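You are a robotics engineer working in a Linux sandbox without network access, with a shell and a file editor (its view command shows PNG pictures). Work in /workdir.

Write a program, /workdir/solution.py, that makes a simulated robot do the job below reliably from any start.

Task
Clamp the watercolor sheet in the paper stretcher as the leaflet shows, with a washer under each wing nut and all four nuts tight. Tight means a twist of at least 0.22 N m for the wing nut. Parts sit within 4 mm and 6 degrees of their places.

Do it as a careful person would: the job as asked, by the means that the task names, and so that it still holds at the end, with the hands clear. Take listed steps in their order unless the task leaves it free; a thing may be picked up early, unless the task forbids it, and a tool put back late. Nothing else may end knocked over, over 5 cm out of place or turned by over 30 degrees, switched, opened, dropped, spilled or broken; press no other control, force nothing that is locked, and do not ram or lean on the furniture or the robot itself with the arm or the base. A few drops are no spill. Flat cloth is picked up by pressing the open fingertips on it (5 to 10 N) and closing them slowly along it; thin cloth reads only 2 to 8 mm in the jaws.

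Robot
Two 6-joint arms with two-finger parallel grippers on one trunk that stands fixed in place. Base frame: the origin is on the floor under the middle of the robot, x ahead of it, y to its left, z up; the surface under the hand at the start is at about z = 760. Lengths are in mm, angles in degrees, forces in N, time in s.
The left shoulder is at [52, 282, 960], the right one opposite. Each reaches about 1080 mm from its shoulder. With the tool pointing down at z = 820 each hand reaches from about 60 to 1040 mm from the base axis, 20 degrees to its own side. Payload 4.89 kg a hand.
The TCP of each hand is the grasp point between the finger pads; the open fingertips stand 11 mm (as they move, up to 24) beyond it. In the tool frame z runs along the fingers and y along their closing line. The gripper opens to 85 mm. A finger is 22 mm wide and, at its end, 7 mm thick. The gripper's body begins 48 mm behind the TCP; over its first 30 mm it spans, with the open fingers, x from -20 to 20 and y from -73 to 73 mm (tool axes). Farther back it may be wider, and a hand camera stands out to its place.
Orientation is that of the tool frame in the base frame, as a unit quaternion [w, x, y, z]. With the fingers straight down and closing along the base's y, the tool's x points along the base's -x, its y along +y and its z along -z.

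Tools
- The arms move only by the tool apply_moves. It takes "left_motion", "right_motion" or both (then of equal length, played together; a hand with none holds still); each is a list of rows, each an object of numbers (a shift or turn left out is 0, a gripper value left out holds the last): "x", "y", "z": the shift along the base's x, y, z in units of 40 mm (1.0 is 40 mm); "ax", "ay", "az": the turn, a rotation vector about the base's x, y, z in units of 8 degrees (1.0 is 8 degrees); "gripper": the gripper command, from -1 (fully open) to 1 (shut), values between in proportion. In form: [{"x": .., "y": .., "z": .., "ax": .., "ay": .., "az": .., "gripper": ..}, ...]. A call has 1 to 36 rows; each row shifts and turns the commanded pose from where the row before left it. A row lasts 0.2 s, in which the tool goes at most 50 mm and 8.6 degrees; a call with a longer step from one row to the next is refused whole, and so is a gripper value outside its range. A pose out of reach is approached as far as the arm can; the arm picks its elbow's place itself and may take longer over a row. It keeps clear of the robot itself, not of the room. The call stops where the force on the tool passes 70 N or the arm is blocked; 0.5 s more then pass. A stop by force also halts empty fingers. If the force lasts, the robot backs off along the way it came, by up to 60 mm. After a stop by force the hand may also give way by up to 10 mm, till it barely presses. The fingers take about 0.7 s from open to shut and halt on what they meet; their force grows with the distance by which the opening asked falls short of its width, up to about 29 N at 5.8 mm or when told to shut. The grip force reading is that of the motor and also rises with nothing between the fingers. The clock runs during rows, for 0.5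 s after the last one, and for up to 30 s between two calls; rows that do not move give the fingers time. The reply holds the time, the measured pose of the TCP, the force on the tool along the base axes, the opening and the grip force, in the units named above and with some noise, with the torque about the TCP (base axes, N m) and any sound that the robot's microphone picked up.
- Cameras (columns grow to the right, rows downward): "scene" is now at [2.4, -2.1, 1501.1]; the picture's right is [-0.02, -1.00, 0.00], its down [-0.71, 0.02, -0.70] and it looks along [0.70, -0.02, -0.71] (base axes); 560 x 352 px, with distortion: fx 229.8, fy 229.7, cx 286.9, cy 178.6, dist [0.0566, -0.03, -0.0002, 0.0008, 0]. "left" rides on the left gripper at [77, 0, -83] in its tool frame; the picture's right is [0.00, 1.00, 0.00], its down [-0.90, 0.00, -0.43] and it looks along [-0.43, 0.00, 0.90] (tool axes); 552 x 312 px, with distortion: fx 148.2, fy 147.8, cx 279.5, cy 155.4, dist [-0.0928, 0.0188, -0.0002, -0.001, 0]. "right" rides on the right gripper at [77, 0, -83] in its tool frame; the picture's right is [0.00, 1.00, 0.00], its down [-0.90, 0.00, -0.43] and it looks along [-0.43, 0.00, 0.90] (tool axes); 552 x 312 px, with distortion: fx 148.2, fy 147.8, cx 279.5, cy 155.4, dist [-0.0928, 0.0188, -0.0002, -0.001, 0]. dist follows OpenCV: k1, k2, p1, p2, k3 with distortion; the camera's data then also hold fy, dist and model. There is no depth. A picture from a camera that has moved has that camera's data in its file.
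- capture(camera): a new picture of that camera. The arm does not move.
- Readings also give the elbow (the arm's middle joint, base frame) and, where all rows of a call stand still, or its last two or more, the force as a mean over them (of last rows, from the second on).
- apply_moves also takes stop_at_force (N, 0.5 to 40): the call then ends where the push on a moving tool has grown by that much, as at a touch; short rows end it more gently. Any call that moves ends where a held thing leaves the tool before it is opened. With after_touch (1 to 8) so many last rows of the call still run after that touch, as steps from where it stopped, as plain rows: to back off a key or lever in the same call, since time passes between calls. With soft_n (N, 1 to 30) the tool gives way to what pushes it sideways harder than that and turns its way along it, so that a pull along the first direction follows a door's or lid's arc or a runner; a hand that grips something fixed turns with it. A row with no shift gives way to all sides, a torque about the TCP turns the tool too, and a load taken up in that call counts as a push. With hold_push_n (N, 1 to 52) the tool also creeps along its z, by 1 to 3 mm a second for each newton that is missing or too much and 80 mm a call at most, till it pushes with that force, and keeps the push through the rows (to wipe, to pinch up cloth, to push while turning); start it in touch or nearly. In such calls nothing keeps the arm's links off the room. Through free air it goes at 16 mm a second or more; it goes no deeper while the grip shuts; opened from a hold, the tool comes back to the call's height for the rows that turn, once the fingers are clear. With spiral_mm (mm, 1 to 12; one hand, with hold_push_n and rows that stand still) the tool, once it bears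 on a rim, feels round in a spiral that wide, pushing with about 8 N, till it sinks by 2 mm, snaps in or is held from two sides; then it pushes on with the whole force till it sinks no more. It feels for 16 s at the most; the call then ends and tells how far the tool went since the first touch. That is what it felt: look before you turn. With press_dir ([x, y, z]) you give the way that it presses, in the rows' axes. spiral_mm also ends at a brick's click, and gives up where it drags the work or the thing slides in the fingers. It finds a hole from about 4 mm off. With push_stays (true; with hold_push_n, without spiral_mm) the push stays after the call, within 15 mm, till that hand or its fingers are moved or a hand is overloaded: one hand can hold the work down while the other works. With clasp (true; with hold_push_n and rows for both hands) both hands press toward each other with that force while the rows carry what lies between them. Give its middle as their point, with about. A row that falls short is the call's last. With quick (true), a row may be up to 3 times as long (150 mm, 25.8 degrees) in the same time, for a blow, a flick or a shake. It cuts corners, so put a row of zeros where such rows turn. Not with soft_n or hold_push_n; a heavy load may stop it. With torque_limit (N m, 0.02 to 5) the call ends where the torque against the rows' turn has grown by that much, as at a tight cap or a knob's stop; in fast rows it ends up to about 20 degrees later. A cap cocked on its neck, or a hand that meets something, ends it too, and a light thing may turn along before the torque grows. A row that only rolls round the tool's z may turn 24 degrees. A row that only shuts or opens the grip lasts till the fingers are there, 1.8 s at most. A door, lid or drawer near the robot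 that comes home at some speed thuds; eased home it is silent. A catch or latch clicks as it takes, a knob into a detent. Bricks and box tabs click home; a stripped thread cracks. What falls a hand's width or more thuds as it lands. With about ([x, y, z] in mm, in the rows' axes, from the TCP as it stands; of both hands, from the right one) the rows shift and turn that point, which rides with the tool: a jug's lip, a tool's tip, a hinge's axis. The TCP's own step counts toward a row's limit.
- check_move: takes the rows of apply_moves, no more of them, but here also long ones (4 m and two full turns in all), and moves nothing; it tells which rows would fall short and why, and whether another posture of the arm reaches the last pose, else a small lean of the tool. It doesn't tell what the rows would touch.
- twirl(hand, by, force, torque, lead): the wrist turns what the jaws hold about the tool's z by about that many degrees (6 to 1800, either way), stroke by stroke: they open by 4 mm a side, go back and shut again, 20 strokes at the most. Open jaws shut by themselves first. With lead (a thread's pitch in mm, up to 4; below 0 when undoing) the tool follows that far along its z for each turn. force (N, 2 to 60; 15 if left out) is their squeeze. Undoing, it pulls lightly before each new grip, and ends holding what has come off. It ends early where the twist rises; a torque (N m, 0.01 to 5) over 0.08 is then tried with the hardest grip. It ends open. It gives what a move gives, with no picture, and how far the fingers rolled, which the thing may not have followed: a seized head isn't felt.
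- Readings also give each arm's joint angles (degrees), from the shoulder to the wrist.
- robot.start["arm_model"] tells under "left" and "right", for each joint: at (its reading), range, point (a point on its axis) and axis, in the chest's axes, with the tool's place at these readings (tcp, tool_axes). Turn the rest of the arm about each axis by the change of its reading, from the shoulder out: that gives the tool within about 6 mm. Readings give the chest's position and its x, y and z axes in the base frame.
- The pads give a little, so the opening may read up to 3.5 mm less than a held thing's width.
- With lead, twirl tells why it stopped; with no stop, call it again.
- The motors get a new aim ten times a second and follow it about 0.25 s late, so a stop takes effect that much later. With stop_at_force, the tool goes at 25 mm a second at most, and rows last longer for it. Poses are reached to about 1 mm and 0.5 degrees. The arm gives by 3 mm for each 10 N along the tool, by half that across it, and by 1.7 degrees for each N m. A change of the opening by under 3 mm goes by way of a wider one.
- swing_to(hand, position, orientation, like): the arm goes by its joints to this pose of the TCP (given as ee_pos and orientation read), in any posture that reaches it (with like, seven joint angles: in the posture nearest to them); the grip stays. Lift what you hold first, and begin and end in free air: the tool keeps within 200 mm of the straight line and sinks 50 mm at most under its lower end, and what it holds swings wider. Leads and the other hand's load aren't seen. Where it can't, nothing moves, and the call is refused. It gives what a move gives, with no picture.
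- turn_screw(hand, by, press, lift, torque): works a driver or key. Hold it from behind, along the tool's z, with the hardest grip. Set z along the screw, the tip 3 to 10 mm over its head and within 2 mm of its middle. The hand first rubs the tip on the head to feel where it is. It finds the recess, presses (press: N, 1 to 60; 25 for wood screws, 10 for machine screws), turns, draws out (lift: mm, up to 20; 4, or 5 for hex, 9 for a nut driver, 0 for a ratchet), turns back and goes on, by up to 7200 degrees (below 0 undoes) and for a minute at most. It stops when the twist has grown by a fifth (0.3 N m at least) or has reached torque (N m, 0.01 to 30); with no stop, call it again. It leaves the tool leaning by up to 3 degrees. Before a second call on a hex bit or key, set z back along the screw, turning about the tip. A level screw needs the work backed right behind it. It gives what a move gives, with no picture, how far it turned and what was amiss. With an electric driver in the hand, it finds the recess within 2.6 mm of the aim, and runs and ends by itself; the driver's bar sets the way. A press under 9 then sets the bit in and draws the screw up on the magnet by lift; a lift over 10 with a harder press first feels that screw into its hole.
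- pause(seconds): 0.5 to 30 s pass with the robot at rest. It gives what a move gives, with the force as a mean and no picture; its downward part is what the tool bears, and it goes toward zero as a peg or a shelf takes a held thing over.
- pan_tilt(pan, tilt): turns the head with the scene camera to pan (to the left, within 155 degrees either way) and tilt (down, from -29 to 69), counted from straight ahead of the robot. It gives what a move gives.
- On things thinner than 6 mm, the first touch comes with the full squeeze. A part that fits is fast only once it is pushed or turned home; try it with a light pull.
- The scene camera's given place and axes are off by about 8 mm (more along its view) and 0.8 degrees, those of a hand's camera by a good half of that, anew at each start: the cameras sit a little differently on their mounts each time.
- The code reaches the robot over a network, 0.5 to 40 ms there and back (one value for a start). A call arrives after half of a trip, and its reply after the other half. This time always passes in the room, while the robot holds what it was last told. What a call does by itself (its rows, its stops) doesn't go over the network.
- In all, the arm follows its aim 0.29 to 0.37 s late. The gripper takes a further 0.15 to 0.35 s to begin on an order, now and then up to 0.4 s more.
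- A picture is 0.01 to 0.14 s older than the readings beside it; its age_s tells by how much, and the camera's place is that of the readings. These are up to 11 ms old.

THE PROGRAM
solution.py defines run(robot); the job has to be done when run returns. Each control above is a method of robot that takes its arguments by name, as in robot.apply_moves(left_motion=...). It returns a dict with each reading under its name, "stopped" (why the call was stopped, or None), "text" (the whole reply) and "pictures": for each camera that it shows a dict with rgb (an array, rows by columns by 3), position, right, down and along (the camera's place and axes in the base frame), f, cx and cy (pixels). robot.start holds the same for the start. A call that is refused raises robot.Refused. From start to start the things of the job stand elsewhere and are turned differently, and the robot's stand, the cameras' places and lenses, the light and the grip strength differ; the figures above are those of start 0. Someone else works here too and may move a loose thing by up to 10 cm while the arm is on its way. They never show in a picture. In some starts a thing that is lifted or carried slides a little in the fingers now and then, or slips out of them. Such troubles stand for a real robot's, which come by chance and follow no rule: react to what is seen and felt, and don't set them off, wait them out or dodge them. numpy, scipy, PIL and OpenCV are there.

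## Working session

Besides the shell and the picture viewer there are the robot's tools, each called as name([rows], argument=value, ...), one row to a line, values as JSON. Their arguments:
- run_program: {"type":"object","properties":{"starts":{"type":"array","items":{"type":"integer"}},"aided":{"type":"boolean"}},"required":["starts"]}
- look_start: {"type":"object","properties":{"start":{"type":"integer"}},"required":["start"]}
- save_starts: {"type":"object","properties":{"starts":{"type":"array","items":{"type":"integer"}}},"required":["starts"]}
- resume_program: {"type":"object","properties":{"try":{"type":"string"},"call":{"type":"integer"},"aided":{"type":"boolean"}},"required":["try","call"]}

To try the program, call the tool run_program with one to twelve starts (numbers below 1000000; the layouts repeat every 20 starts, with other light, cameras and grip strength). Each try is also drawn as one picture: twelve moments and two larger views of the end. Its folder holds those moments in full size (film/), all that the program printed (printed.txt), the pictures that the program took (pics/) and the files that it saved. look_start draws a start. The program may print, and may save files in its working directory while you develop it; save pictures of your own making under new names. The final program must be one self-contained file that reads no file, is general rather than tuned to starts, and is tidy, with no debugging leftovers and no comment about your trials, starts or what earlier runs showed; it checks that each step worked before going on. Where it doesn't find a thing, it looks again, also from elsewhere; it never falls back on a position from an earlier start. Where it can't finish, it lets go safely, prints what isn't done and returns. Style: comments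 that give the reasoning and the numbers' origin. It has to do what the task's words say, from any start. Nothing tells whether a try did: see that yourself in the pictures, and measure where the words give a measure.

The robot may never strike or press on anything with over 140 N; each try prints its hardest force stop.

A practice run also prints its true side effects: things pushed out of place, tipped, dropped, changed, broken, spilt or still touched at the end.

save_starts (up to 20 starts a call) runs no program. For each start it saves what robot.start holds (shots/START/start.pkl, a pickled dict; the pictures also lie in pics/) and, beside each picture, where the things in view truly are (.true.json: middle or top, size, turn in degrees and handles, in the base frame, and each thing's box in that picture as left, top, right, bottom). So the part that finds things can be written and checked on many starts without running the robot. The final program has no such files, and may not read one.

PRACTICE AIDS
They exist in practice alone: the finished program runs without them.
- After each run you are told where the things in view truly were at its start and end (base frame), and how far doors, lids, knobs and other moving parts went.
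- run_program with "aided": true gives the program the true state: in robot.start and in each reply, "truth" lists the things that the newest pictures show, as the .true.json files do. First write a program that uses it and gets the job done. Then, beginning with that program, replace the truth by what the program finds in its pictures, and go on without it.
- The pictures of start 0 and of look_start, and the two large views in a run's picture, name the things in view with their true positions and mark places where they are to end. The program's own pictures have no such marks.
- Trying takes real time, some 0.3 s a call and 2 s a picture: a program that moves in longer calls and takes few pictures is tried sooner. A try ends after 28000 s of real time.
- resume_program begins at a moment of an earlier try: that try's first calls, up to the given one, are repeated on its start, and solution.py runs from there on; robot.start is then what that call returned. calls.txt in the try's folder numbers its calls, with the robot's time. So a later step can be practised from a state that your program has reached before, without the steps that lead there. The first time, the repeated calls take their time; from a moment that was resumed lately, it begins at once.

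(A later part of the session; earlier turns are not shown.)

```bash
cd /workdir && sed -n 288,360p src/f_job.py; cat src/d_motion.py
```

```text
            if base.quality > 0.3 and apart(base.p, self.base.p) < 2.5:     # nobody has moved it
                self.base = flat((base.p + self.base.p) / 2, self.base.yaw)
                break
        hand.go(goal(8), stop_at_force=6)
        hand.settle(goal(3), load.held.p)
        off = hand.pose(load.held.p) - goal(3)(load.held.p)  #D
        load.on_stud, tips = True, goal(0).p[2]
        hand.shift(UP * (tips - 6 - hand.pose.p[2]), step=1.2, stop_at_force=4)
        print("DEPTH", load.shape.name, round(tips - hand.pose.p[2], 2), "off", off[:2])  #D
        if tips - hand.pose.p[2] < depth:
            hand.play([row()] * 3, hold_push_n=5, spiral_mm=4, press_dir=[0, 0, -1])
            print("SPIRAL", round(tips - hand.pose.p[2], 2), (hand.pose(load.held.p) - goal(3)(load.held.p))[:2])  #D
        return tips

    def slide_on(self, hand, seat, nudges):
        """Puts a bar or a washer over its studs, and lets go only once it is well down them.

        Before each push downward it is eased up and moved by the next of `nudges` (stretcher's axes).
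        """
        # A washer may drop the last bit, and a long bar may ride 7 mm high on the short ones for now.
        slack = {SHORT_BAR: 2.5, WASHER: 4.5, LONG_BAR: 9.0}[hand.load.shape]
        for _ in range(3):
            tips = self.to_stud(hand, seat, 3.0)
            seated = tips - (STUD_TOP - hand.load.shape.mouth - seat.p[2])
            for nudge in nudges if tips - hand.pose.p[2] > 3 else ():
                hand.shift(self.base.R @ nudge + UP * min(1.5, tips - 3.5 - hand.pose.p[2]), step=1.2)
                hand.shift(UP * (seated - 1 - hand.pose.p[2]), step=3, stop_at_force=10)
                print("SEATED", round(hand.pose.p[2] - seated, 2), hand.reading("force"))  #D
                if hand.pose.p[2] < seated + slack:
                    return self.release(hand)
            if not self.draw_off(hand):
                return self.release(hand)
        raise Setback(f"the {hand.load.shape.name} does not go down its stud")

    def push(self, hand, way):
        """Pushes the bar that the fingers meet on this way (stretcher's axes) against its studs, and comes back."""
        here, self.measured_by = hand.pose, None
        hand.shift(self.base.R @ way, step=1.2, stop_at_force=3)
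        print("  push", (hand.pose.p - here.p) @ self.base.R, hand.reading("force"))  #D
        hand.move(here)

    def touch(self, hand, spot):
        """Lowers the shut fingertips to a spot in the stretcher's frame.  Returns how far short of it they stop."""
        goal = from_above(self.base(spot), 0)
        hand.travel(goal.moved(UP * 35), 0)
        hand.settle(goal.moved(UP * 28))
        hand.move(goal.moved(-UP * 2), step=2, stop_at_force=3)
        return hand.pose.p[2] - goal.p[2]

    def close_lap(self, corner):
        """Feels whether a long bar is down at a corner (signs of x and y).  Returns how much too high it stays.

        One that rides on the short bar drops once both are pushed outward, and a little away from the corner.
        """
        top, inside = corner * vec(STUD_X - 32, STUD_Y, FRAME_TOP), corner * vec(STUD_X - 34, STUD_Y - 34, SHEET_TOP + 6)
        hand = self.hand_at(self.base(top))
        for pushes in range(4):
            if pushes:
                self.touch(hand, inside)
                self.push(hand, corner * (21, -7, 0))
                self.push(hand, corner * (-7, 21, 0))
            height = self.touch(hand, top)
            print("LAP", corner, round(height, 2))  #D
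            if height < RIDING:
                return 0.0
        return height

    def pose_on(self, hand, shape, seat):
        """The pose of the part on this seat, or None.  Its outline shows, and its colour over what lay there."""
        view = self.see_base(hand)
        pose = fit(shape, self.base * seat, [view], (2, 2, 0, 0, 0, 1), (3, 2, 1.5))
        if shape is WASHER:
            covers = sample(view.colour("mahogany"), view.project(pose(disc(7.5, WASHER_HEIGHT)))[None]).mean() < 0.15


# ------------------------------------------------------------------------------------------
# Moving
# ------------------------------------------------------------------------------------------
STEP, SPIN = 45.0, 8.0          # per row, a little under the robot's 50 mm and 8.6 degrees
TRAVEL_Z = TABLE_Z + 108.0      # TCP height at which the tips and a held part clear a fitted nut
MAX_ROWS = 36
MARGIN = 15.0                   # so much of the arm's stretch is kept in reserve


class Unfinished(Exception):
    """A step cannot be done."""


class Setback(Exception):
    """A try at a step has failed; it has to begin again with a new look."""


def row(shift=(0, 0, 0), spin=(0, 0, 0)):
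    """One row of apply_moves, whose units are 40 mm and 8 degrees."""
    values = np.r_[np.divide(shift, 40.0), np.divide(spin, 8.0)]
    return dict(zip(("x", "y", "z", "ax", "ay", "az"), map(float, values)))


def grip_row(opening):
    return {"gripper": float(1 - 2 * np.clip(opening / FULL_OPENING, 0, 1))}


def roll_rows(angle, step=22.5):
    """Rows that turn an upright tool about the vertical; such rows may be 24 degrees long."""
    count = max(1, int(np.ceil(abs(angle) / step)))
    return [row(spin=UP * angle / count) for _ in range(count)]


def tool_yaw(pose):
    """The heading from the hand's camera to its fingers."""
    return heading(-pose.R[:, 0])


def rows_between(start, goal, step=STEP, count=1):
    shift, spin = goal.p - start.p, rotvec(goal.R @ start.R.T)
    count = max(count, int(np.ceil(max(np.linalg.norm(shift) / step, np.linalg.norm(spin) / SPIN))))
    return [row(shift / count, spin / count) for _ in range(count)]


def eye(place, yaw=0.0, tilt=0.0):
    """The tool pose that puts the hand's camera at a place; at tilt 25 it looks straight down."""
    R = downward(yaw, tilt)
    return Pose(place - R @ CAMERA_IN_TOOL, R)


class Rig:
    """The robot and its latest readings."""

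    def __init__(self, robot):
        self.robot, self.state = robot, robot.start
        self.left, self.right = Hand(self, "left", 1), Hand(self, "right", -1)

    def call(self, control, **arguments):
        """Returns why the call was stopped, or None."""
        try:
            self.state = getattr(self.robot, control)(**arguments)
        except self.robot.Refused as refusal:
            raise Setback(f"{control} was refused: {refusal}")
        return self.state["stopped"]

    def move_both(self, left, right):
        """Both hands go straight to their goals through free air."""
        count = max(len(rows_between(self.left.pose, left)), len(rows_between(self.right.pose, right)))
        self.call("apply_moves", left_motion=rows_between(self.left.pose, left, count=count),
                  right_motion=rows_between(self.right.pose, right, count=count))


class Hand:
    """One arm.  Every move starts from the measured pose, so errors do not add up."""

    def __init__(self, rig, name, side):
        self.rig, self.name, self.side = rig, name, side
        self.shoulder = vec(60, 420 * side, 960)        # where the arm's first two axes cross
        self.mount, self.cast = np.zeros(6), None
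        self.load = None

    def reading(self, what):
        return np.array(self.rig.state[f"{self.name}_{what}"], float)

    @property
    def pose(self):
        return Pose(self.reading("ee_pos"), Rotation.from_quat(np.roll(self.reading("orientation"), -1)).as_matrix())

    @property
    def opening(self):
        return float(self.reading("grip_width"))

    def bearing(self, place):
        """The heading of the arm's plane, which passes 134 mm beside the wrist.

        With the fingers down it is also the tool's yaw in the middle of the wrist's 350 degrees.
        """
        out = place - self.shoulder
        return heading(out) + self.side * np.degrees(np.arcsin(134 / max(np.hypot(*out[:2]), 134)))

    def spare(self, pose):
        """How much farther the arm could stretch at this pose; the lengths are those of its arm_model."""
        wrist = pose(-242 * UP)
        across = toward(self.bearing(wrist) + 90)
        span = wrist + 100 * unit(np.cross(across, pose.R[:, 2])) - self.shoulder
        return 817 - np.linalg.norm(span - across * (span @ across))

    def reaches(self, place):
        return self.spare(Pose((*place[:2], TRAVEL_Z), downward())) >= MARGIN

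    def within_reach(self, pose):
        """The pose, drawn toward the shoulder as far as is needed."""
        while self.spare(pose) < MARGIN:
            pose = pose.moved(5 * unit(self.shoulder - pose.p))
        return pose

    def wound(self, pose):
        """The tool's yaw, counted so that it does not jump within the wrist's range."""
        return self.bearing(pose.p) + wrap(tool_yaw(pose) - self.bearing(pose.p))

    @property
    def roll_left(self):
        """How far the upright tool may still turn clockwise, with 25 degrees to spare."""
        return self.wound(self.pose) - self.bearing(self.pose.p) + 150

    def look(self):
        picture = self.rig.robot.capture(camera=self.name)["pictures"][self.name]
        return View(picture, self.mount, self.cast, self.pose, self.opening)

    def play(self, rows, **options):
        for first in range(0, len(rows), MAX_ROWS):
            motion = {f"{self.name}_motion": rows[first:first + MAX_ROWS]}
            stopped = self.rig.call("apply_moves", **motion, **options)
            if stopped:
                return stopped
        return None

    def move(self, *goals, step=STEP, opening=None, **options):
        poses = [self.pose, *goals]
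        rows = [r for a, b in zip(poses, poses[1:]) for r in rows_between(a, b, step)]
        if opening is not None:
            rows[0].update(grip_row(opening))
        return self.play(rows, **options)

    def shift(self, by, **options):
        return self.move(self.pose.moved(by), **options)

    def grip(self, opening):
        self.play([grip_row(opening)])

    def lift(self):
        """The upward force on the tool as a mean over a second, which leaves 0.3 N of noise."""
        self.play([row()] * 6)
        return self.reading("force")[2]

    def go(self, *goals, **options):
        """A move through free air, which has to arrive with whatever is held."""
        stopped = self.move(*goals, **options)
        if stopped:
            raise Setback(f"the {self.name} hand was stopped: {stopped}")
        if np.linalg.norm(self.pose.p - goals[-1].p) > 25:
            raise Setback(f"the {self.name} hand cannot reach {goals[-1].p.round()}")
        if self.load and not self.holding:
            raise Setback(f"the {self.load.shape.name} has slipped out of the fingers")

    @property
    def holding(self):
        return self.load is not None and self.opening > 0.6 * self.load.width

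    def travel(self, goal, opening=None):
        """Up, across and down, so that nothing on the table is in the way."""
        if self.pose.p[2] < TRAVEL_Z - 3:
            self.go(self.pose.moved(UP * (TRAVEL_Z - self.pose.p[2])))
        here, over = self.pose, goal.moved(UP * max(0.0, TRAVEL_Z - goal.p[2]))
        first, last = self.wound(here), self.wound(goal)
        parts = int(abs(last - first) // 140) + 1       # the short way round might pass the wrist's stop
        way = [Pose(here.p + (over.p - here.p) * k / parts, downward(first + (last - first) * k / parts))
               for k in range(1, parts)]
        self.go(*way, over, *[goal] * int(goal.p[2] < TRAVEL_Z), opening=opening)

    def settle(self, goal, point=(0, 0, 0)):
        """Corrects the few millimetres by which a long move ends off, for a point that rides with the tool.

        The arm reaches poses in steps of about 1 mm and 0.6 degrees; less than half a step is left alone.
        """
        for _ in range(5):
            here = self.pose
            spin = rotvec(goal.R @ here.R.T)
            spin *= np.abs(spin) > 0.35
            shift = goal(point) - here.moved(0, spin)(point)
            shift *= np.abs(shift) > (0.6, 0.6, 1.0)
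            if not (spin.any() or shift.any()):
                return
            count = max(3, len(rows_between(here, here.moved(shift, spin), 10)))
            stopped = self.play([row(shift / count, spin / count) for _ in range(count)], stop_at_force=6)
            if stopped:
                raise Setback(f"the {self.name} hand was stopped: {stopped}")
        if np.linalg.norm(shift) > 3 or np.linalg.norm(spin) > 4:
            raise Setback(f"the {self.name} hand cannot reach {goal.p.round()}")

    def look_from(self, place, yaw=0.0, tilt=0.0, opening=None):
        self.travel(self.within_reach(eye(place, yaw, tilt)), opening)
        return self.look()
```

```bash
cd /workdir && cat src/c_finding.py; cat sm.sh lg.sh t33.py t46.py; cat hooks.py
```

```text
# ------------------------------------------------------------------------------------------
# Finding the parts
# ------------------------------------------------------------------------------------------
def around(p, reach):
    """A square area (x from, x to, y from, y to) about a point."""
    return p[0] - reach, p[0] + reach, p[1] - reach, p[1] + reach


def evidence(views, colour, area, z, step):
    """Plans of where a colour is, as the mean of the views that see each spot, and of what is seen."""
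    seen = sum(v.plan(v.clear.astype(np.float32), area, z, step) for v in views)
    like = sum(v.plan(v.colour(colour) * v.clear, area, z, step) for v in views)
    return like / np.maximum(seen, 1.0), np.minimum(seen, 1.0)


def patches(views, colour, area, z, length, width, count, border=np.inf):
    """The places where a rectangle (or a border along its inside) has the colour and its surroundings do not."""
    step = float(np.clip(width / 8, 1.0, 4.0))
    like, seen = evidence(views, colour, area, z, step)
    rim = np.clip(width / 2, 6.0, 20.0)
    half = int((np.hypot(length, width) / 2 + rim) / step)
    x, y = np.mgrid[-half:half + 1, -half:half + 1] * step

    def mean_over(region, if_unseen):
        """Hidden spots count for little, and against the part."""
        kernel = np.float32(region / region.sum())
        total, share = (cv2.filter2D(p, -1, kernel, borderType=cv2.BORDER_CONSTANT) for p in (like, seen))
        return (total + 0.2 * (1 - share) * if_unseen) / (share + 0.2 * (1 - share))

    yaws = np.arange(0.0, 180.0, 4.0 if length > 1.2 * width else 180.0)
    scores = []
    for c, s in zip(np.cos(np.radians(yaws)), np.sin(np.radians(yaws))):
        outside = np.maximum(np.abs(x * c + y * s) - length / 2, np.abs(y * c - x * s) - width / 2)
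        inside = (outside < 0) & (outside > -border)
        scores.append(mean_over(inside, 0.0) - mean_over(~inside & (outside < rim), 0.7))
    scores, found = np.array(scores), []
    x, y = np.indices(like.shape) * step
    places = np.stack([x + area[0], y + area[2], np.full_like(x, z)], -1)
    while len(found) < count and scores.max() > 0.15:
        k, r, c = np.unravel_index(scores.argmax(), scores.shape)
        pose = flat(places[r, c], yaws[k])
        pose.contrast = float(scores[k, r, c])
        found.append(pose)
        # Nothing else lies there, but one that lies across it may end close by.
        local = np.abs(pose.inverse()(places))
        overlap = (local[..., 0] < length * 0.75 + 4) & (local[..., 1] < width * 0.8 + 4)
        scores[(np.abs(wrap(yaws - yaws[k], 180)) < 45)[:, None, None] & overlap] = 0
    return found


def best_of(poses, least):
    """The best fit, or None where even that has less than this quality."""
    return max((p for p in poses if p.quality >= least), key=lambda p: p.quality, default=None)


def distinct(poses):
    """The poses without those that repeat an earlier one, as a nut's wing does its hub."""
    kept = []
    for pose in poses:
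        if all(apart(pose.p, other.p) > 20 for other in kept):
            kept.append(pose)
    return kept


def find_sheet(views, area, z):
    """The leaflet is white too, but only the sheet has this very size and the four holes."""
    starts = patches(views, SHEET.colour, area, z, *SHEET_SIZE[:2], 3)
    poses = [fit(SHEET, p, views, (50, 50, 20, 5, 5, 30), (8, 6, 4, 2, 1.5)) for p in starts]
    return best_of([p for p in poses if (p.holes > 0.4 or p.quality > 0.7) and contrast(SHEET, p, views) > 0.15], 0.5)


def find_washers(views, area, levels):
    """The washers that lie on any of these levels, best first."""
    poses = [fit(WASHER, p.moved(-UP * WASHER_HEIGHT), views, (10, 10, 0, 0, 0, 0), (3, 2, 1.5))
             for z in levels for p in patches(views, WASHER.colour, area, z + WASHER_HEIGHT, 17.0, 17.0, 6)]
    return distinct(sorted((p for p in poses if p.quality > 0.5 and contrast(WASHER, p, views) > 0.3),
                           key=lambda p: -p.quality))


def merit(bar):
    """How well a bar fits.  Upside down, a short one looks like the end of a long one, so upright comes first."""
    return bar.quality + 0.3 * bar.holes + 0.08 * (rolled_by(bar) == 0)


def fit_bar(shape, start, views, step):
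    """A bar may lean on an edge or have rolled over, which looks much alike, so its roll is tried in steps.

    Its holes tell it from other brown things; where they do not show, it has to fit better.
    """
    def plausible(pose):
        roll = rolled_by(pose)
        plain = pose.quality > (0.25 if pose.holes > 0.15 else 0.55)
        return plain and lean(rolled(pose, -roll).R[:, 2]) < (25 if roll else 42) and 0 < pose.p[2] - TABLE_Z < 65

    poses = (fit(shape, rolled(start, roll), views, reaches=(6, 4, 3, 2, 1.5)) for roll in range(0, 360, step))
    return max(filter(plausible, poses), key=merit, default=None)


def bar_spots(shape, views, area):
    """Where bars may be, best first.  They come on rests, with their middles about 20 mm over the table."""
    return [p for p in patches(views, shape.colour, area, TABLE_Z + 20, shape.length, BAR_WIDTH, 10) if p.contrast > 0.25]


def find_bars(views, area):
    """All bars in the area as (score, shape, pose), best first."""
    found = []
    for shape in BARS:
        for start in bar_spots(shape, views, area):
            pose = fit_bar(shape, start.moved(-UP * 3), views, 90)
            if pose is not None:
                found.append((merit(pose) + (pose.holes + start.contrast) / 3, shape, pose))
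    bars = []
    for score, shape, pose in sorted(found, key=lambda f: -f[0]):
        # A short bar also fits on part of a long one, and the other way round, but less well.
        offsets = [flat(other.p, other.yaw).inverse()(pose.p) for *_, other in bars]
        if not any(abs(d[0]) < 80 and abs(d[1]) < 14 for d in offsets):
            bars.append((score, shape, pose))
    return bars


def measure_bar(shape, guess, views):
    """A bar's exact pose from close pictures, or None where there is none or the other kind fits better.

    A guess from one picture may be off in height, and sideways by what that makes in a slanting view.
    """
    near = (flat((*guess((0, y, 0))[:2], TABLE_Z + z), guess.yaw) for y in range(-15, 16, 5) for z in range(7, 50, 5))
    pose = fit_bar(shape, max(near, key=lambda p: contrast(shape, p, views)), views, 15)
    if pose is None or pose.quality < 0.4:
        return None
    level = flat(pose.p, pose.yaw)
    for end in (1, -1):
        rival = fit_bar(BARS[shape is SHORT_BAR], level * Pose((end * (STUD_X - STUD_Y), 0, 0)), views, 90)
        if rival is not None and merit(rival) > merit(pose):
            return None
    level = fit(shape, rolled(level, rolled_by(pose)), views, (5, 5, 5, 0, 0, 5))
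    return level if level.quality > pose.quality - 0.04 else pose


def brass_spots(views, area):
    """Where nuts may be, best first: yellow print is thinner and paler than a nut's hub."""
    return [p for p in patches(views, "brass", area, TABLE_Z + 11, 13.0, 13.0, 16) if p.contrast > 0.2]


def contrast(shape, pose, views):
    """How much more the part's colour shows inside its outline than just outside."""
    values = []
    for view in views:
        inner = view.paint(shape.solids, pose)
        ring = cv2.dilate(inner, np.ones((7, 7), np.uint8)) - inner
        inner, ring = (inner & view.clear) > 0, (ring & view.clear) > 0
        if inner.any() and ring.any():
            values.append(view.colour(shape.colour)[inner].mean() - view.colour(shape.colour)[ring].mean())
    return float(np.mean(values)) if values else 0.0


def fit_nut(starts, views, count, freedom):
    """Fits the `count` starts that cover most brass.  A nut has so short an outline that its colour counts too."""
    poses = [fit(NUT, start, views, freedom, (4, 3, 3, 2, 2, 1.5))
             for start in sorted(starts, key=lambda p: -contrast(NUT, p, views))[:count]]
    for pose in poses:
        pose.quality = (pose.quality + contrast(NUT, pose, views)) / 2
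    return best_of(poses, -1.0)


def find_nut(views, near):
    """The full pose of the nut nearest to a point, whether it stands, is tipped onto a wing or lies."""
    area, peaks = around(near, 25.0), []
    for z in TABLE_Z + np.arange(6.0, 60.0, 3.0):      # the views that see it agree only at its true height
        likes, seen = np.swapaxes([evidence([v], "brass", area, z, 1.0) for v in views], 0, 1)
        like = cv2.GaussianBlur((likes + 1 - seen).min(0) * (seen.sum(0) > 1.5), (0, 0), 4.0)
        r, c = np.unravel_index(like.argmax(), like.shape)
        peaks.append((like[r, c], vec(area[0] + r, area[2] + c, z)))
    strength, middle = max(peaks, key=lambda peak: peak[0])
    if strength < 0.25:
        return None
    standing = [flat(middle, yaw) * Pose(-UP * 7) for yaw in range(0, 180, 12)]
    tipped = [flat(middle, yaw) * Pose(R=turn((0, 48, 0))) * Pose(-UP * 7) for yaw in range(0, 360, 20)]
    lying = [flat(middle, yaw) * Pose(R=turn((90, 0, 0))) * flat(-UP * 7, roll)
             for yaw in range(0, 360, 20) for roll in (-16, 16)]
    freedom = (10, 10, 10, 20, 20, 20)
    pose = best_of([fit_nut(starts, views, count, freedom) for starts, count in ((standing, 3), (tipped, 2), (lying, 4))], -1.0)
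    # The outline has near fits a little apart, so the best one is tried again from turned starts.
    turned = [pose * Pose(UP * 7, turn(spin)) * Pose(-UP * 7) for spin in np.r_[np.eye(3), -np.eye(3)] * 18]
    return best_of([pose, fit_nut(turned, views, 4, freedom)], 0.4)
#!/bin/bash
# summary of a run: sm.sh 016_start60 [from] [to]
awk -v a=${2:-0} -v b=${3:-99999} '/^#[0-9]/{n=substr($1,2)+0; next} n>=a&&n<=b{print "#" n, $0}' runs/$1*/log.txt | grep -vE "base fits|hover base|^#[0-9]+ (left|right|base) |  bar |  washer " | sed -E 's/np.float64//g; s/array//g; s/([0-9]\.[0-9]{2})[0-9]+/\1/g; s/ +/ /g; s/\[ /[/g; s/ \]/]/g' | cut -c1-${4:-130}
#!/bin/bash
# lg.sh run from to [width]
awk -v a=$2 -v b=$3 '/^#[0-9]/{n=substr($1,2)+0} n>=a&&n<=b' runs/$1*/log.txt | sed -E 's/np.float64//g; s/array//g; s/([0-9]\.[0-9]{2})[0-9]+/\1/g; s/ +/ /g; s/\[ /[/g; s/ \]/]/g; s/stopped in row ([0-9]+) \([a-z]+ hand\): the/STOP\1/; s/force on the tool changed by as much as was asked.*/touch/; s/.stop_at_force.: /saf/' | cut -c1-${4:-170}
from dev import *
r=sys.argv[1]
ns=[int(f[-8:-4]) for f in sorted(glob.glob('runs/%s/v*.pkl'%r))]
want=list(map(int,sys.argv[2:]))
ns=[n for n in ns if want[0]<=n<=want[1]] if len(want)==2 else want
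print(ns)
ims=[]
for n in ns:
    v=lv(r,n); im=np.clip(v.rgb*1.3,0,255).astype('u1').copy(); cv2.putText(im,str(n),(5,20),0,0.7,(0,255,0),2); ims.append(im)
sheet(ims,k=1,cols=3)
import glob,re,numpy as np,sys
np.set_printoptions(precision=2,suppress=True,linewidth=220)
for d in sorted(sum((glob.glob('runs/%s*'%p) for p in sys.argv[1:]),[])):
    out=[]; fz=[]; yaws=[]; chk=False; y0=None
    for l in open(d+'/log.txt'):
        if l.startswith('== the check') and not chk: chk=True; out.append('|')
        m=re.match(r'#\d+ t\d+ [lr] n2 \[.*?\] yaw (\S+) lean \S+ F \[(.*?)\] T \[(.*?)\] w (\S+)',l)
        if m and float(m[4])<6: fz.append(np.array(m[2].split()+m[3].split(),float))
        if l.startswith('TWIST'):
            t=np.array(re.search(r'\[(.*?)\]',l)[1].split(),float); a=np.array(fz[-max(1,len(t)-2):]) if len(t)>2 and fz else np.zeros((1,6))
            out.append('%s%d:%.2f(%.0f)'%('f' if 'free' in l else '',len(t)-2,t[-1],np.abs(a[:,2]).max())); fz=[]
    print(d[5:8],d[14:].ljust(4),' '.join(o.ljust(11) if o!='|' else o for o in out))


# ---- development hooks
import pickle, time, traceback, builtins
np.set_printoptions(precision=2, suppress=True, linewidth=200)
_call, _look, _run = Rig.call, Hand.look, run
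_n = [0]; _log = open("log.txt", "w"); say = builtins.print
def print(*a):
    say(*a, file=_log, flush=True)
    if a and isinstance(a[0], str) and a[0].startswith(("Done", "Not done", "SETBACK")): say("#%d" % _n[0], " ".join(map(str, a))[:110])
def _logcall(self, control, **a):
    r = _call(self, control, **a); _n[0] += 1
    for h in (self.left, self.right):
        if h.name + "_motion" in a or a.get("hand") == h.name or control == "pause":
            o = {k: v for k, v in a.items() if "motion" not in k}
            print("#%d t%.0f %s n%d" % (_n[0], self.state["time_s"], h.name[0], len(a.get(h.name + "_motion", []))), h.pose.p, "yaw %.1f lean %.1f" % (tool_yaw(h.pose), lean(-h.pose.R[:, 2])), "F", h.reading("force"), "T", h.reading("ft_torque"), "w", h.opening, o or "", (r or "")[:100], self.state.get("sound") or "")
    return r
def _loglook(self):
    v = _look(self); _n[0] += 1
    print("#%d look %s" % (_n[0], self.name))
    pickle.dump(dict(rgb=v.rgb.astype("u1"), given=(v.given.p, v.given.R), focal=v.focal, middle=v.middle, dist=v.dist, tool=(v.tool.p, v.tool.R), opening=v.opening, mount=self.mount, cast=self.cast, hand=self.name), open("v%04d.pkl" % _n[0], "wb"))
    return v
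Rig.call, Hand.look = _logcall, _loglook
def run(robot):
    try: _run(robot)
    except Exception: print(traceback.format_exc()); say(traceback.format_exc()[-300:])
```

```bash
cd /workdir && python3 t46.py 019 024; ./sm.sh 024_start199 660 900 200
```

```text
019 101  8:0.39(2)   f5:0.02(2)  8:0.42(2)   5:0.36(1)   6:0.40(3)   | 1:0.35(4)   0:0.42(0)   1:0.43(3)   1:0.44(0)  
019 102  10:0.42(2)  8:0.42(3)   6:0.37(2)   8:0.43(1)   | 0:0.70(0)   0:0.59(0)   1:0.40(1)   0:0.46(0)  
019 103  9:0.37(1)   9:0.42(2)   7:0.38(1)   7:0.43(1)   | 0:0.64(0)   0:0.61(0)   1:0.49(1)   1:0.45(1)  
019 104  9:0.38(1)   8:0.41(3)   f5:0.02(1)  6:0.32(1)   5:0.41(3)   | 0:0.68(0)   0:0.61(0)   1:0.45(0)   1:0.44(1)  
019 105  7:0.33(3)   f5:0.05(1)  6:0.34(1)   6:0.46(1)   5:0.32(2)   | 0:0.54(0)   0:0.60(0)   0:0.42(0)   1:0.44(0)  
019 106  f5:0.02(1)  8:0.38(1)   7:0.36(1)   5:0.43(2)   5:0.35(2)   | 0:0.67(0)   0:0.64(0)   1:0.42(1)   1:0.48(0)  
019 108  f5:-0.01(3) f5:0.05(2)  5:0.35(2)   10:0.44(3)  7:0.32(1)   9:0.47(2)   | 0:0.54(0)   0:0.65(0)   1:0.45(1)   0:0.45(0)  
019 112  10:0.41(2)  9:0.38(1)   4:0.34(1)   4:0.35(0)   | 0:0.49(0)   0:0.45(0)   1:0.42(0)   3:0.46(0)  
019 113  10:0.36(2)  7:0.32(1)   5:0.35(0)   5:0.40(1)   | 0:0.49(0)   0:0.43(0)   1:0.37(0)   1:0.43(1)  
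019 115  7:0.40(2)   6:0.32(1)   5:0.35(2)   7:0.41(1)   | 0:0.51(0)   0:0.47(0)   1:0.41(3)   0:0.45(0)  
019 116  7:0.38(3)   7:0.37(2)   6:0.33(4)   6:0.33(1)   | 0:0.56(0)   1:0.45(0)   1:0.38(2)   1:0.40(1)  
019 117  8:0.38(3)   8:0.38(1)   f5:0.04(1)  7:0.38(1)   5:0.43(3)   | 0:0.53(0)   1:0.48(0)   1:0.40(2)   1:0.39(0)  
024 190  9:0.42(1)   8:0.36(1)   8:0.33(2)   7:0.34(2)   | 1:0.43(0)   1:0.44(4)   2:0.43(0)   2:0.40(4)  
024 199  10:0.37(3)  8:0.38(4)   6:0.42(2)   5:0.32(2)   | 22:0.36(8)  24:0.32(11) 15:0.33(5)  10:0.44(2) 
024 200  7:0.42(1)   11:0.43(2)  6:0.42(3)   6:0.36(1)   | 1:0.53(0)   1:0.66(0)   3:0.40(1)   2:0.34(3)  
024 207  10:0.37(3)  8:0.37(4)   5:0.32(1)   6:0.39(4)   | 1:0.57(1)   1:0.65(3)   4:0.42(0)   2:0.46(2)  
024 209  9:0.34(1)   11:0.39(1)  8:0.38(3)   8:0.37(1)   | 1:0.57(1)   1:0.54(1)   1:0.42(1)   1:0.44(1)  
024 211  11:0.40(2)  8:0.33(2)   8:0.39(2)   7:0.35(1)   | 0:0.53(0)   1:0.49(1)   2:0.41(0)   2:0.44(0)  
024 214  10:0.37(2)  7:0.33(1)   6:0.35(1)   5:0.37(1)   | 18:0.44(5)  1:0.40(1)   2:0.36(1)   3:0.38(1)  
024 216  
024 217  9:0.41(1)   8:0.34(1)   8:0.41(1)   6:0.37(1)   | 0:0.47(0)   1:0.49(1)   2:0.43(1)   2:0.36(1)  
024 218  9:0.37(2)   9:0.41(3)   8:0.36(1)   7:0.36(2)   | 1:0.49(1)   1:0.52(0)   1:0.46(1)   3:0.41(1)  
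#677 TWIST [0. -0.08 0.07 0.1 0.18 0.33 0.32] 3.7 [589.9 -140.1 838.3]
#681 NUT [-4.82 -0.22 2.46]
#681 == the check of a wing nut
#709 TWIST [0. 0.18 0.26 0.19 0.29 0.23 0.17 0.22 0.21 0.22 0.27 0.22 0.18 0.29 0.22 0.2 0.26 0.27 0.3 0.29 0.28 0.3 0.33 0.36] 3.7 [598.6 47.8 835.6]
#710 == the check of a wing nut
#745 TWIST [0. 0.15 0.18 0.31 0.23 0.21 0.24 0.21 0.25 0.24 0.28 0.28 0.23 0.22 0.23 0.29 0.25 0.26 0.19 0.28 0.25 0.3 0.37 0.3 0.35 0.32] 3.7 [701.2 -145.4 835.]
#746 == the check of a wing nut
#769 TWIST [0. -0.02 0.12 0.1 0.13 0.16 0.13 0.13 0.17 0.21 0.24 0.21 0.21 0.23 0.28 0.38 0.33] 3.5 [731.5 38.8 836.6]
#770 == the check of a wing nut
#788 TWIST [0. 0.12 -0.01 0.05 0.11 0.09 0.15 0.17 0.18 0.25 0.28 0.44] 3.6 [578. -118.7 836.2]
#789 Done: the sheet is clamped and all four wing nuts are tight.
```

```bash
cd /workdir && ./lg.sh 024_start199 668 730 170
```

```text
#668 t1194 r n1 [589.8 -139.3 839.3] yaw 44.9 lean 0.3 F [-0.9 1.2 -0.9] T [0.06 0.03 0.02] w 3.4 
#669 t1197 r n12 [589.3 -139.9 838.7] yaw -135.0 lean 0.2 F [-4.4 -2.8 3.8] T [-0.09 0.11 0.08] w 3.7 {'hold_push_n': 4, 'torque_limit': 0.16} 
#670 t1200 r n10 [590.3 -139.4 838.5] yaw 44.9 lean 0.5 F [-0.1 -0.2 -0.1] T [0.01 0.01 0.03] w 52.5 
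#671 t1202 r n1 [590. -139.2 838.6] yaw 45.0 lean 0.1 F [-1.2 0.1 0.] T [0.05 -0.04 0.01] w 3.4 
#672 t1206 r n13 [590. -140.4 838.3] yaw -70.5 lean 0.2 F [0.1 0.2 0.1] T [-0.12 -0.03 -0.08] w 3.7 {'hold_push_n': 4, 'torque_limit': 0.16} STOP10 torque grew by the amo
#673 t1207 r n2 [590. -140.4 838.3] yaw -71.6 lean 0.2 F [-0.1 0.1 0.5] T [0.02 0.03 0.07] w 3.7 
#674 t1208 r n2 [589.9 -140.4 838.3] yaw -74.5 lean 0.3 F [-1. -3.6 1.3] T [0.09 0.04 0.1] w 3.7 
#675 t1209 r n2 [590. -140.1 838.3] yaw -77.7 lean 0.5 F [-3.4 -1.6 0.] T [-0.1 -0.04 0.18] w 3.7 
#676 t1210 r n2 [590. -140.1 838.3] yaw -80.5 lean 0.5 F [-3. -0.4 0.6] T [-0.21 0.03 0.33] w 3.7 
#677 t1211 r n2 [589.9 -140.1 838.3] yaw -83.2 lean 0.3 F [-1.3 -4.1 2.4] T [-0.08 0.05 0.32] w 3.7 
TWIST [0. -0.08 0.07 0.1 0.18 0.33 0.32] 3.7 [589.9 -140.1 838.3]
#678 t1212 r n1 [589.9 -139. 837.2] yaw -83.7 lean 0.3 F [-0.7 0.4 0.] T [0. -0.01 0.01] w 30.0 
#679 t1213 r n1 [588.6 -140.5 867.4] yaw -83.7 lean 0.3 F [0.8 -1. -0.6] T [-0.03 0.01 -0.02] w 30.0 
#680 t1216 r n11 [690.1 -49.4 937.3] yaw -1.4 lean 0.5 F [0.6 0.6 -0.7] T [-0.03 -0.03 -0.02] w 30.0 
#681 look right
 base fits [(([654.56, -45.99]), 87.58, (0.53)), (([654.56, -45.97]), 87.57, (0.53))]
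NUT [-4.82 -0.22 2.46]
== the check of a wing nut
#682 t1222 r n10 [599. 48.3 859.6] yaw 63.8 lean 0.5 F [-0.1 0.4 0.] T [-0.02 -0.02 -0.03] w 24.0 
#683 t1223 r n3 [598.2 48.1 848.5] yaw 63.6 lean 0.6 F [0.1 0. -0.1] T [0. 0. -0.03] w 24.0 {saf6} 
#684 t1225 r n3 [596.6 48.8 848.4] yaw 63.6 lean 0.3 F [-0.1 0. 0.] T [0.01 -0.01 -0.04] w 24.0 {saf6} 
#685 t1226 r n3 [597. 48.4 847.4] yaw 63.6 lean 0.3 F [-0.8 0.5 0.8] T [-0.01 -0.02 0.02] w 24.0 {saf6} 
#686 t1227 r n3 [598.4 47.8 835.3] yaw 63.6 lean 0.3 F [-0.1 1. -0.5] T [0. 0.01 0.01] w 24.0 {saf5} 
#687 t1229 r n1 [598.1 48.3 834.9] yaw 64.0 lean 0.3 F [-2.3 2.9 0.1] T [0.13 -0.01 0.18] w 3.8 
#688 t1230 r n2 [598.5 48.3 835.] yaw 61.4 lean 0.3 F [2. -0.4 0.2] T [0.05 -0.14 0.26] w 3.8 
#689 t1231 r n2 [597.7 47.9 835.] yaw 58.0 lean 0.2 F [-4.5 -0.7 8.2] T [-0.26 0.24 0.19] w 3.8 
#690 t1232 r n2 [597.6 47.5 835.] yaw 55.3 lean 0.0 F [0.7 0.9 0.7] T [0.14 -0.18 0.29] w 3.8 
#691 t1234 r n2 [598.1 48.1 835.] yaw 52.0 lean 0.3 F [0.5 0.7 -0.4] T [0.18 -0.27 0.23] w 3.8 
#692 t1235 r n2 [598.7 48.1 834.9] yaw 49.3 lean 0.0 F [0.9 0.9 -0.4] T [0.01 0.06 0.17] w 3.8 
#693 t1236 r n2 [597.9 47.7 835.7] yaw 46.2 lean 0.2 F [1.1 0.4 0.1] T [0. -0.07 0.22] w 3.8 
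#694 t1238 r n2 [597.7 47.8 835.5] yaw 43.1 lean 0.1 F [1. 0.4 -1.1] T [0.08 -0.05 0.21] w 3.8 
#695 t1239 r n2 [598. 47.9 835.3] yaw 40.1 lean 0.1 F [2.2 0.4 0.7] T [-0.16 0.2 0.22] w 3.8 
#696 t1240 r n2 [597.6 47.8 835.4] yaw 37.3 lean 0.2 F [-3.4 0.6 2.] T [-0.11 0.16 0.27] w 3.8 
#697 t1241 r n2 [598.1 47.7 835.4] yaw 34.3 lean 0.3 F [-0.9 1.7 0.3] T [-0.05 0.05 0.22] w 3.8 
#698 t1242 r n2 [598.5 48.4 835.2] yaw 31.2 lean 0.4 F [1.5 0.5 -0.4] T [0.07 -0.03 0.18] w 3.8 
#699 t1243 r n2 [598.6 48.4 836.] yaw 28.2 lean 0.1 F [0.9 -0.2 -0.3] T [0.05 -0.02 0.29] w 3.8 
#700 t1244 r n2 [598.8 48.1 835.9] yaw 25.2 lean 0.3 F [0.3 1.8 -0.6] T [-0.08 -0.01 0.22] w 3.8 
#701 t1245 r n2 [598.4 48.3 835.3] yaw 22.1 lean 0.1 F [0.9 0.2 -0.7] T [-0.03 0.09 0.2] w 3.8 
#702 t1246 r n2 [598.8 48.4 835.5] yaw 19.1 lean 0.2 F [1.3 1.2 0.4] T [0.09 -0.05 0.26] w 3.8 
#703 t1248 r n2 [598.9 48.6 835.2] yaw 16.3 lean 0.3 F [1.2 -0.1 -0.1] T [-0.12 0.13 0.27] w 3.8 
#704 t1249 r n2 [598. 48.6 835.3] yaw 13.2 lean 0.3 F [0.5 -0.2 0.3] T [-0.04 0.16 0.3] w 3.7 
#705 t1250 r n2 [598.1 48.9 835.9] yaw 10.3 lean 0.3 F [1.4 0.4 0.2] T [-0.09 0.14 0.29] w 3.7 
#706 t1251 r n2 [598.2 48.4 835.8] yaw 7.3 lean 0.3 F [0.9 1.4 0.4] T [0.05 0. 0.28] w 3.7 
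#707 t1252 r n2 [597.9 47.4 835.5] yaw 4.1 lean 0.2 F [1.4 1.7 -0.8] T [-0.17 0.13 0.3] w 3.7 
#708 t1253 r n2 [597.9 47.4 835.8] yaw 1.1 lean 0.3 F [1.9 0.5 -0.5] T [-0.16 0.06 0.33] w 3.7 
#709 t1254 r n2 [598.6 47.8 835.6] yaw -1.7 lean 0.1 F [1.4 1.4 -0.3] T [-0.03 -0.03 0.36] w 3.7 
TWIST [0. 0.18 0.26 0.19 0.29 0.23 0.17 0.22 0.21 0.22 0.27 0.22 0.18 0.29 0.22 0.2 0.26 0.27 0.3 0.29 0.28 0.3 0.33 0.36] 3.7 [598.6 47.8 835.6]
#710 t1256 r n1 [597.5 47.8 835.5] yaw -2.2 lean 0.1 F [0. -0.1 0.2] T [-0.01 0.01 0.01] w 30.2 
== the check of a wing nut
#711 t1257 r n1 [598.9 48.7 870.] yaw -2.2 lean 0.1 F [-0.9 -0.4 -0.1] T [-0.02 -0.01 0.02] w 30.2 
#712 t1259 r n4 [689.9 -50.5 935.4] yaw -2.7 lean 0.2 F [0.9 0. 0.2] T [0. 0.02 -0.01] w 30.2 
#713 look right
 base fits [(([648.6 , -47.09]), 84.92, (0.53)), (([648.6 , -47.08]), 84.93, (0.53))]
#714 t1264 r n7 [701.4 -141.9 858.5] yaw 41.5 lean 0.1 F [0.8 -0.2 -0.1] T [0.01 0.02 -0.01] w 24.1 
#715 t1265 r n3 [700.8 -143.9 846.6] yaw 41.5 lean 0.1 F [0.7 -0.1 0.] T [0. 0. 0.01] w 24.1 {saf6} 
#716 t1266 r n3 [701.9 -144.1 847.7] yaw 41.5 lean 0.2 F [-0.3 0.3 0.9] T [0.02 0.01 0.01] w 24.1 {saf6} 
#717 t1268 r n3 [700.9 -144.9 848.6] yaw 41.5 lean 0.2 F [-0.3 -0.2 -0.4] T [0.03 0.01 0.03] w 24.1 {saf6} 
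#718 t1269 r n3 [701.9 -144.3 849.5] yaw 41.5 lean 0.2 F [-0.4 -1. -0.2] T [-0.02 0.01 -0.01] w 24.1 {saf6} 
#719 t1270 r n3 [700.3 -143.2 846.8] yaw 41.5 lean 0.2 F [-0.9 0. -0.5] T [0.02 0. 0.03] w 24.1 {saf6} 
#720 t1272 r n3 [701.4 -143.5 835.6] yaw 41.5 lean 0.1 F [0.2 0. -0.2] T [0. -0.02 -0.01] w 24.1 {saf5} 
#721 t1273 r n1 [701.5 -144.4 835.5] yaw 41.3 lean 0.1 F [0.5 -2.4 -0.8] T [-0.11 0.16 0.15] w 3.7 
#722 t1274 r n2 [701. -144.6 835.5] yaw 38.5 lean 0.1 F [-1.6 -1.3 -0.6] T [0.23 -0.16 0.18] w 3.7 
#723 t1276 r n2 [701.4 -144.5 835.5] yaw 35.4 lean 0.1 F [-2.8 -3.1 1.5] T [0.01 0.07 0.31] w 3.7 
#724 t1276 r n2 [701.6 -144.5 835.5] yaw 32.5 lean 0.2 F [0.5 -0.4 1.] T [-0.06 -0.08 0.23] w 3.7 
#725 t1278 r n2 [701.5 -144.6 835.5] yaw 29.7 lean 0.4 F [-2.3 -1.5 -0.3] T [0.02 0.09 0.21] w 3.7 
#726 t1279 r n2 [702. -144.4 835.5] yaw 26.7 lean 0.2 F [-0.9 -2.5 0.6] T [-0.1 0.21 0.24] w 3.7 
#727 t1280 r n2 [701.7 -144.5 835.5] yaw 23.7 lean 0.2 F [-0.8 -1.3 -0.1] T [0.03 -0.02 0.21] w 3.7 
#728 t1281 r n2 [701.9 -144.6 835.4] yaw 20.6 lean 0.3 F [-4.2 -0.2 6.] T [-0.15 0.09 0.25] w 3.7 
#729 t1282 r n2 [702.7 -144.6 835.3] yaw 17.5 lean 0.2 F [-1.4 0.4 0.2] T [-0.12 0.2 0.24] w 3.7 
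#730 t1283 r n2 [701.3 -145. 835.4] yaw 14.6 lean 0.3 F [-0.5 -0.5 -0.4] T [0. 0.14 0.28] w 3.7 
```

```bash
cd /workdir && for r in runs/019* runs/024*; do echo "$(basename $r) LAP $(grep -h '^LAP' $r/log.txt | sed -E 's/.*\] //' | tr '\n' ' ') NUT $(grep -h '^NUT' $r/log.txt | sed -E 's/NUT //; s/ +/ /g; s/([0-9]\.[0-9])[0-9]/\1/g' | tr '\n' ' ')"; done; ls runs/024_start199 | grep -v pkl; ls runs/024_start199/film
```

```text
019_start101 LAP  NUT [ 0.2 -2.1 -1.2] [-0.6 -1.2 -1.2] [ 0.8 -1.7 -1.1] [-0.9 -1.2 -1.1] 
019_start102 LAP  NUT [ 2.0 -1.7 -1.4] [ 0.7 -1.1 -1.4] [ 0.5 0.0 -1.3] [ 1.2 -1.2 -1.0] 
019_start103 LAP  NUT [ 0.9 -0.8 -0.8] [ 0.6 -0.4 -0.8] [ 1.3 -0.6 -0.9] [ 0.9 -1.1 -1.3] 
019_start104 LAP  NUT [ 1.4 1.1 -1.5] [ 1.8 1.6 -1.5] [ 1.3 1.2 -1.0] [ 2.0 1.4 -1.4] 
019_start105 LAP  NUT [ 0.5 2.1 -1.5] [ 1.0 1.6 -1.6] [-0.4 0.0 -1.6] [ 0.8 2.1 -1.3] 
019_start106 LAP  NUT [-0.3 1.3 -1.2] [-0.8 0.7 -1.6] [ 0.0 0.9 -1.4] [-1.1 0.4 -1.3] 
019_start108 LAP  NUT [-0.5 -1.0 -1.4] [-0.6 -0.9 -1.2] [-0.7 -0.7 -1.1] [-0.9 -0.3 -1.0] 
019_start112 LAP  NUT [-0.9 1.2 -1.2] [-0.8 1.0 -1.7] [-0.6 0.2 -0.8] [-1.2 0.8 -0.9] 
019_start113 LAP  NUT [-0.1 -1.2 -1.6] [-0.1 -1.4 -1.3] [-0.1 0.2 -1.1] [ 0.1 -1.5 -1.4] 
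019_start115 LAP  NUT [-0.5 -1.1 -1.3] [-0.8 -1.8 -1.0] [-1.0 -0.9 -1.0] [-0.4 -2.1 -1.4] 
019_start116 LAP  NUT [ 1.4 -1.9 -1.5] [-0.1 -1.1 -1.4] [-0.1 -1.6 -0.8] [ 0.4 -1.3 -1.4] 
019_start117 LAP  NUT [-2.1 -1.8 -1.4] [-1.0 -1.9 -1.5] [-0.8 -1.8 -1.1] [-1.8 -1.6 -1.3] 
024_start190 LAP 0.22 0.12 0.32 0.12  NUT [-0.2 -0.9 -0.7] [-1.1 -1.2 3.7] [-0.6 -1.7 -0.1] [-1.2 -0.0 -1.4] 
024_start199 LAP 0.32 0.52 0.22 0.32  NUT [-4. 2.1 -0.9] [-2.1 -0.4 1.4] [-1.7 1.7 -0.8] [-4.8 -0.2 2.4] 
024_start200 LAP 0.32 0.32 0.22 0.02  NUT [ 1.3 1.0 -1.3] [0.6 0.5 1.2] [ 1.0 -0.4 -1.6] [-0.4 -0.3 2.3] 
024_start207 LAP 0.32 0.22 0.22 -0.08  NUT [-0.8 -0.4 4.0] [-1.9 0.9 2.0] [-1.2 1.0 0.5] [-2.9 0.8 1.9] 
024_start209 LAP 0.32 0.12 0.22 0.22  NUT [-1.0 -2.2 0.6] [-1.0 -2.0 -0.6] [-1.2 -1.2 1.4] [-1.7 -1.9 -1.4] 
024_start211 LAP 6.72 0.32 0.42 0.32 0.22  NUT [-0.1 -1.7 -1.2] [-0.0 -1.7 0.4] [ 0.2 -1.0 -0.2] [-0.7 -1.2 2.2] 
024_start214 LAP 0.32 0.02 0.32 0.32  NUT [-1.0 1.5 -1.0] [-1.9 1.1 -1.7] [-0.3 0.2 -1.4] [-0.6 2.3 -1.0] 
024_start216 LAP 0.32 0.22 0.42 0.32  NUT 
024_start217 LAP 0.12 0.52 0.32 0.22  NUT [-0.0 -0.8 -1.8] [-0.2 -1.5 -1.4] [ 0.5 -0.9 -1.7] [-0.5 -1.1 1.5] 
024_start218 LAP 0.32 0.32 0.12 0.32  NUT [-1.7 1.4 -1.3] [-1.0 0.4 -1.2] [-1.4 0.8 -1.2] [-0.9 0.7 -0.3] 
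calls.txt
film
film.png
log.txt
pics
printed.txt
solution.py
00_0s.png
01_63s.png
02_100s.png
03_172s.png
04_239s.png
05_331s.png
06_457s.png
07_628s.png
08_817s.png
09_1009s.png
10_1186s.png
11_1368s.png
```

```bash
cd /workdir && ./sm.sh 024_start199 100 682 150 | grep -vE "locate|take|held" 
```

```text
#114 DEPTH short bar 6.27 off [0.04 -0.15]
#116 SEATED 0.13 [-0.4 3. 0.4]
#118 push [-6.19 -1.34 0.2] [0.4 0.2 0.3]
#122 CHECK short bar 0.73 [-0.1 0.78 0.] True
#122 == a long bar
#150 DEPTH long bar 1.19 off [0.31 1.]
#151 SPIRAL 15.49 [-1.46 0.26]
#153 SEATED 1.61 [0.4 -1.6 3.6]
#155 push [0.36 7.2 0.5] [1.3 0.5 0.4]
#159 CHECK long bar 0.75 [1.23 0.97 0.] True
#166 LAP [1. 1. 1.] 0.32
#172 LAP [-1. 1. 1.] 0.52
#172 == a long bar
#200 DEPTH long bar 3.05 off [0.03 -0.28]
#202 SEATED 15.95 [-1.2 -1. 0.6]
#204 SEATED 17.25 [-0.8 -2.8 2.4]
#206 SEATED 17.25 [-1.8 1.2 1.4]
#208 SEATED 16.75 [0.1 -0.2 0.7]
#222 DEPTH long bar 2.86 off [-0.03 -0.11]
#223 SPIRAL 17.06 [-0.06 -1.52]
#225 SEATED 1.64 [-4.3 1.5 3.6]
#227 push [-0.29 -6.8 -2.7] [0.1 -0.7 0.6]
#231 CHECK long bar 0.51 [1.16 -0.53 0.] True
#234 LAP [1. -1. 1.] 0.22
#239 LAP [-1. -1. 1.] 0.32
#239 == a washer
#269 DEPTH washer 5.8 off [0.55 0.25]
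#271 SEATED 1.4 [-1.2 2.9 5.8]
#275 CHECK washer 0.76 [0.19 -0.34 0.] True
#275 == a washer
#297 DEPTH washer 6.0 off [-0.57 -0.4]
#299 SEATED 1.0 [-2.1 1.5 7.]
#303 CHECK washer 0.65 [-0.5 -1.03 0.] True
#303 == a washer
#328 DEPTH washer 6.6 off [-0.43 -0.38]
#330 SEATED 1.6 [-0.6 0.8 3.8]
#334 CHECK washer 0.68 [-0.36 -1.05 0.] True
#334 == a washer
#358 DEPTH washer 5.7 off [-0.45 -0.03]
#360 SEATED 1.0 [-0.8 0.5 4.4]
#364 CHECK washer 0.9 [0.06 0.14 0.] True
#364 == a wing nut
#373 nut (([622.93, -571.59, 759.22]), 0.64, 2.99)
#398 DEPTH wing nut -0.1 off [0.44 -0.34]
#399 SPIRAL 1.0 [-0.03 0.03]
#400 fore 1.8 [1.4 2.9 4.1]
#446 TWIST [0. -0.16 0.15 0.18 0.21 0.23 0.2 0.18 0.24 0.27 0.37 0.37] 3.8 [594.4 33.7 834.9]
#450 NUT [-4. 2.12 -0.94]
#450 == a wing nut
#458 nut (([539.24, -470.51, 767.92]), 0.66, 2.41)
#484 DEPTH wing nut 1.3 off [0.28 0.74]
#485 fore 2.2 [-2.5 -4.6 2.8]
#529 TWIST [0. -0.17 0.15 0.17 0.21 0.25 0.3 0.3 0.39 0.38] 3.7 [712.9 -147.5 837.3]
#533 NUT [-2.14 -0.44 1.46]
#533 == a wing nut
#541 nut (([503.72, -92.98, 759.82]), 0.67, 1.98)
#559 DEPTH wing nut -0.1 off [0.1 0.37]
#560 SPIRAL 0.9 [-1.14 -1.85]
#561 fore 1.7 [-1.6 -3.9 2.1]
#603 TWIST [0. -0.04 0.08 0.1 0.16 0.21 0.3 0.42] 3.4 [713.7 38.1 835.]
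#607 NUT [-1.79 1.79 -0.84]
#607 == a wing nut
#615 nut (([488.56, -244.91, 759.56]), 0.64, 2.53)
#634 DEPTH wing nut 0.0 off [-0.68 0.25]
#635 SPIRAL 1.3 [-0.72 -1.31]
#636 fore 2.1 [-4.3 -1.6 4.5]
#677 TWIST [0. -0.08 0.07 0.1 0.18 0.33 0.32] 3.7 [589.9 -140.1 838.3]
#681 NUT [-4.82 -0.22 2.46]
#681 == the check of a wing nut
```

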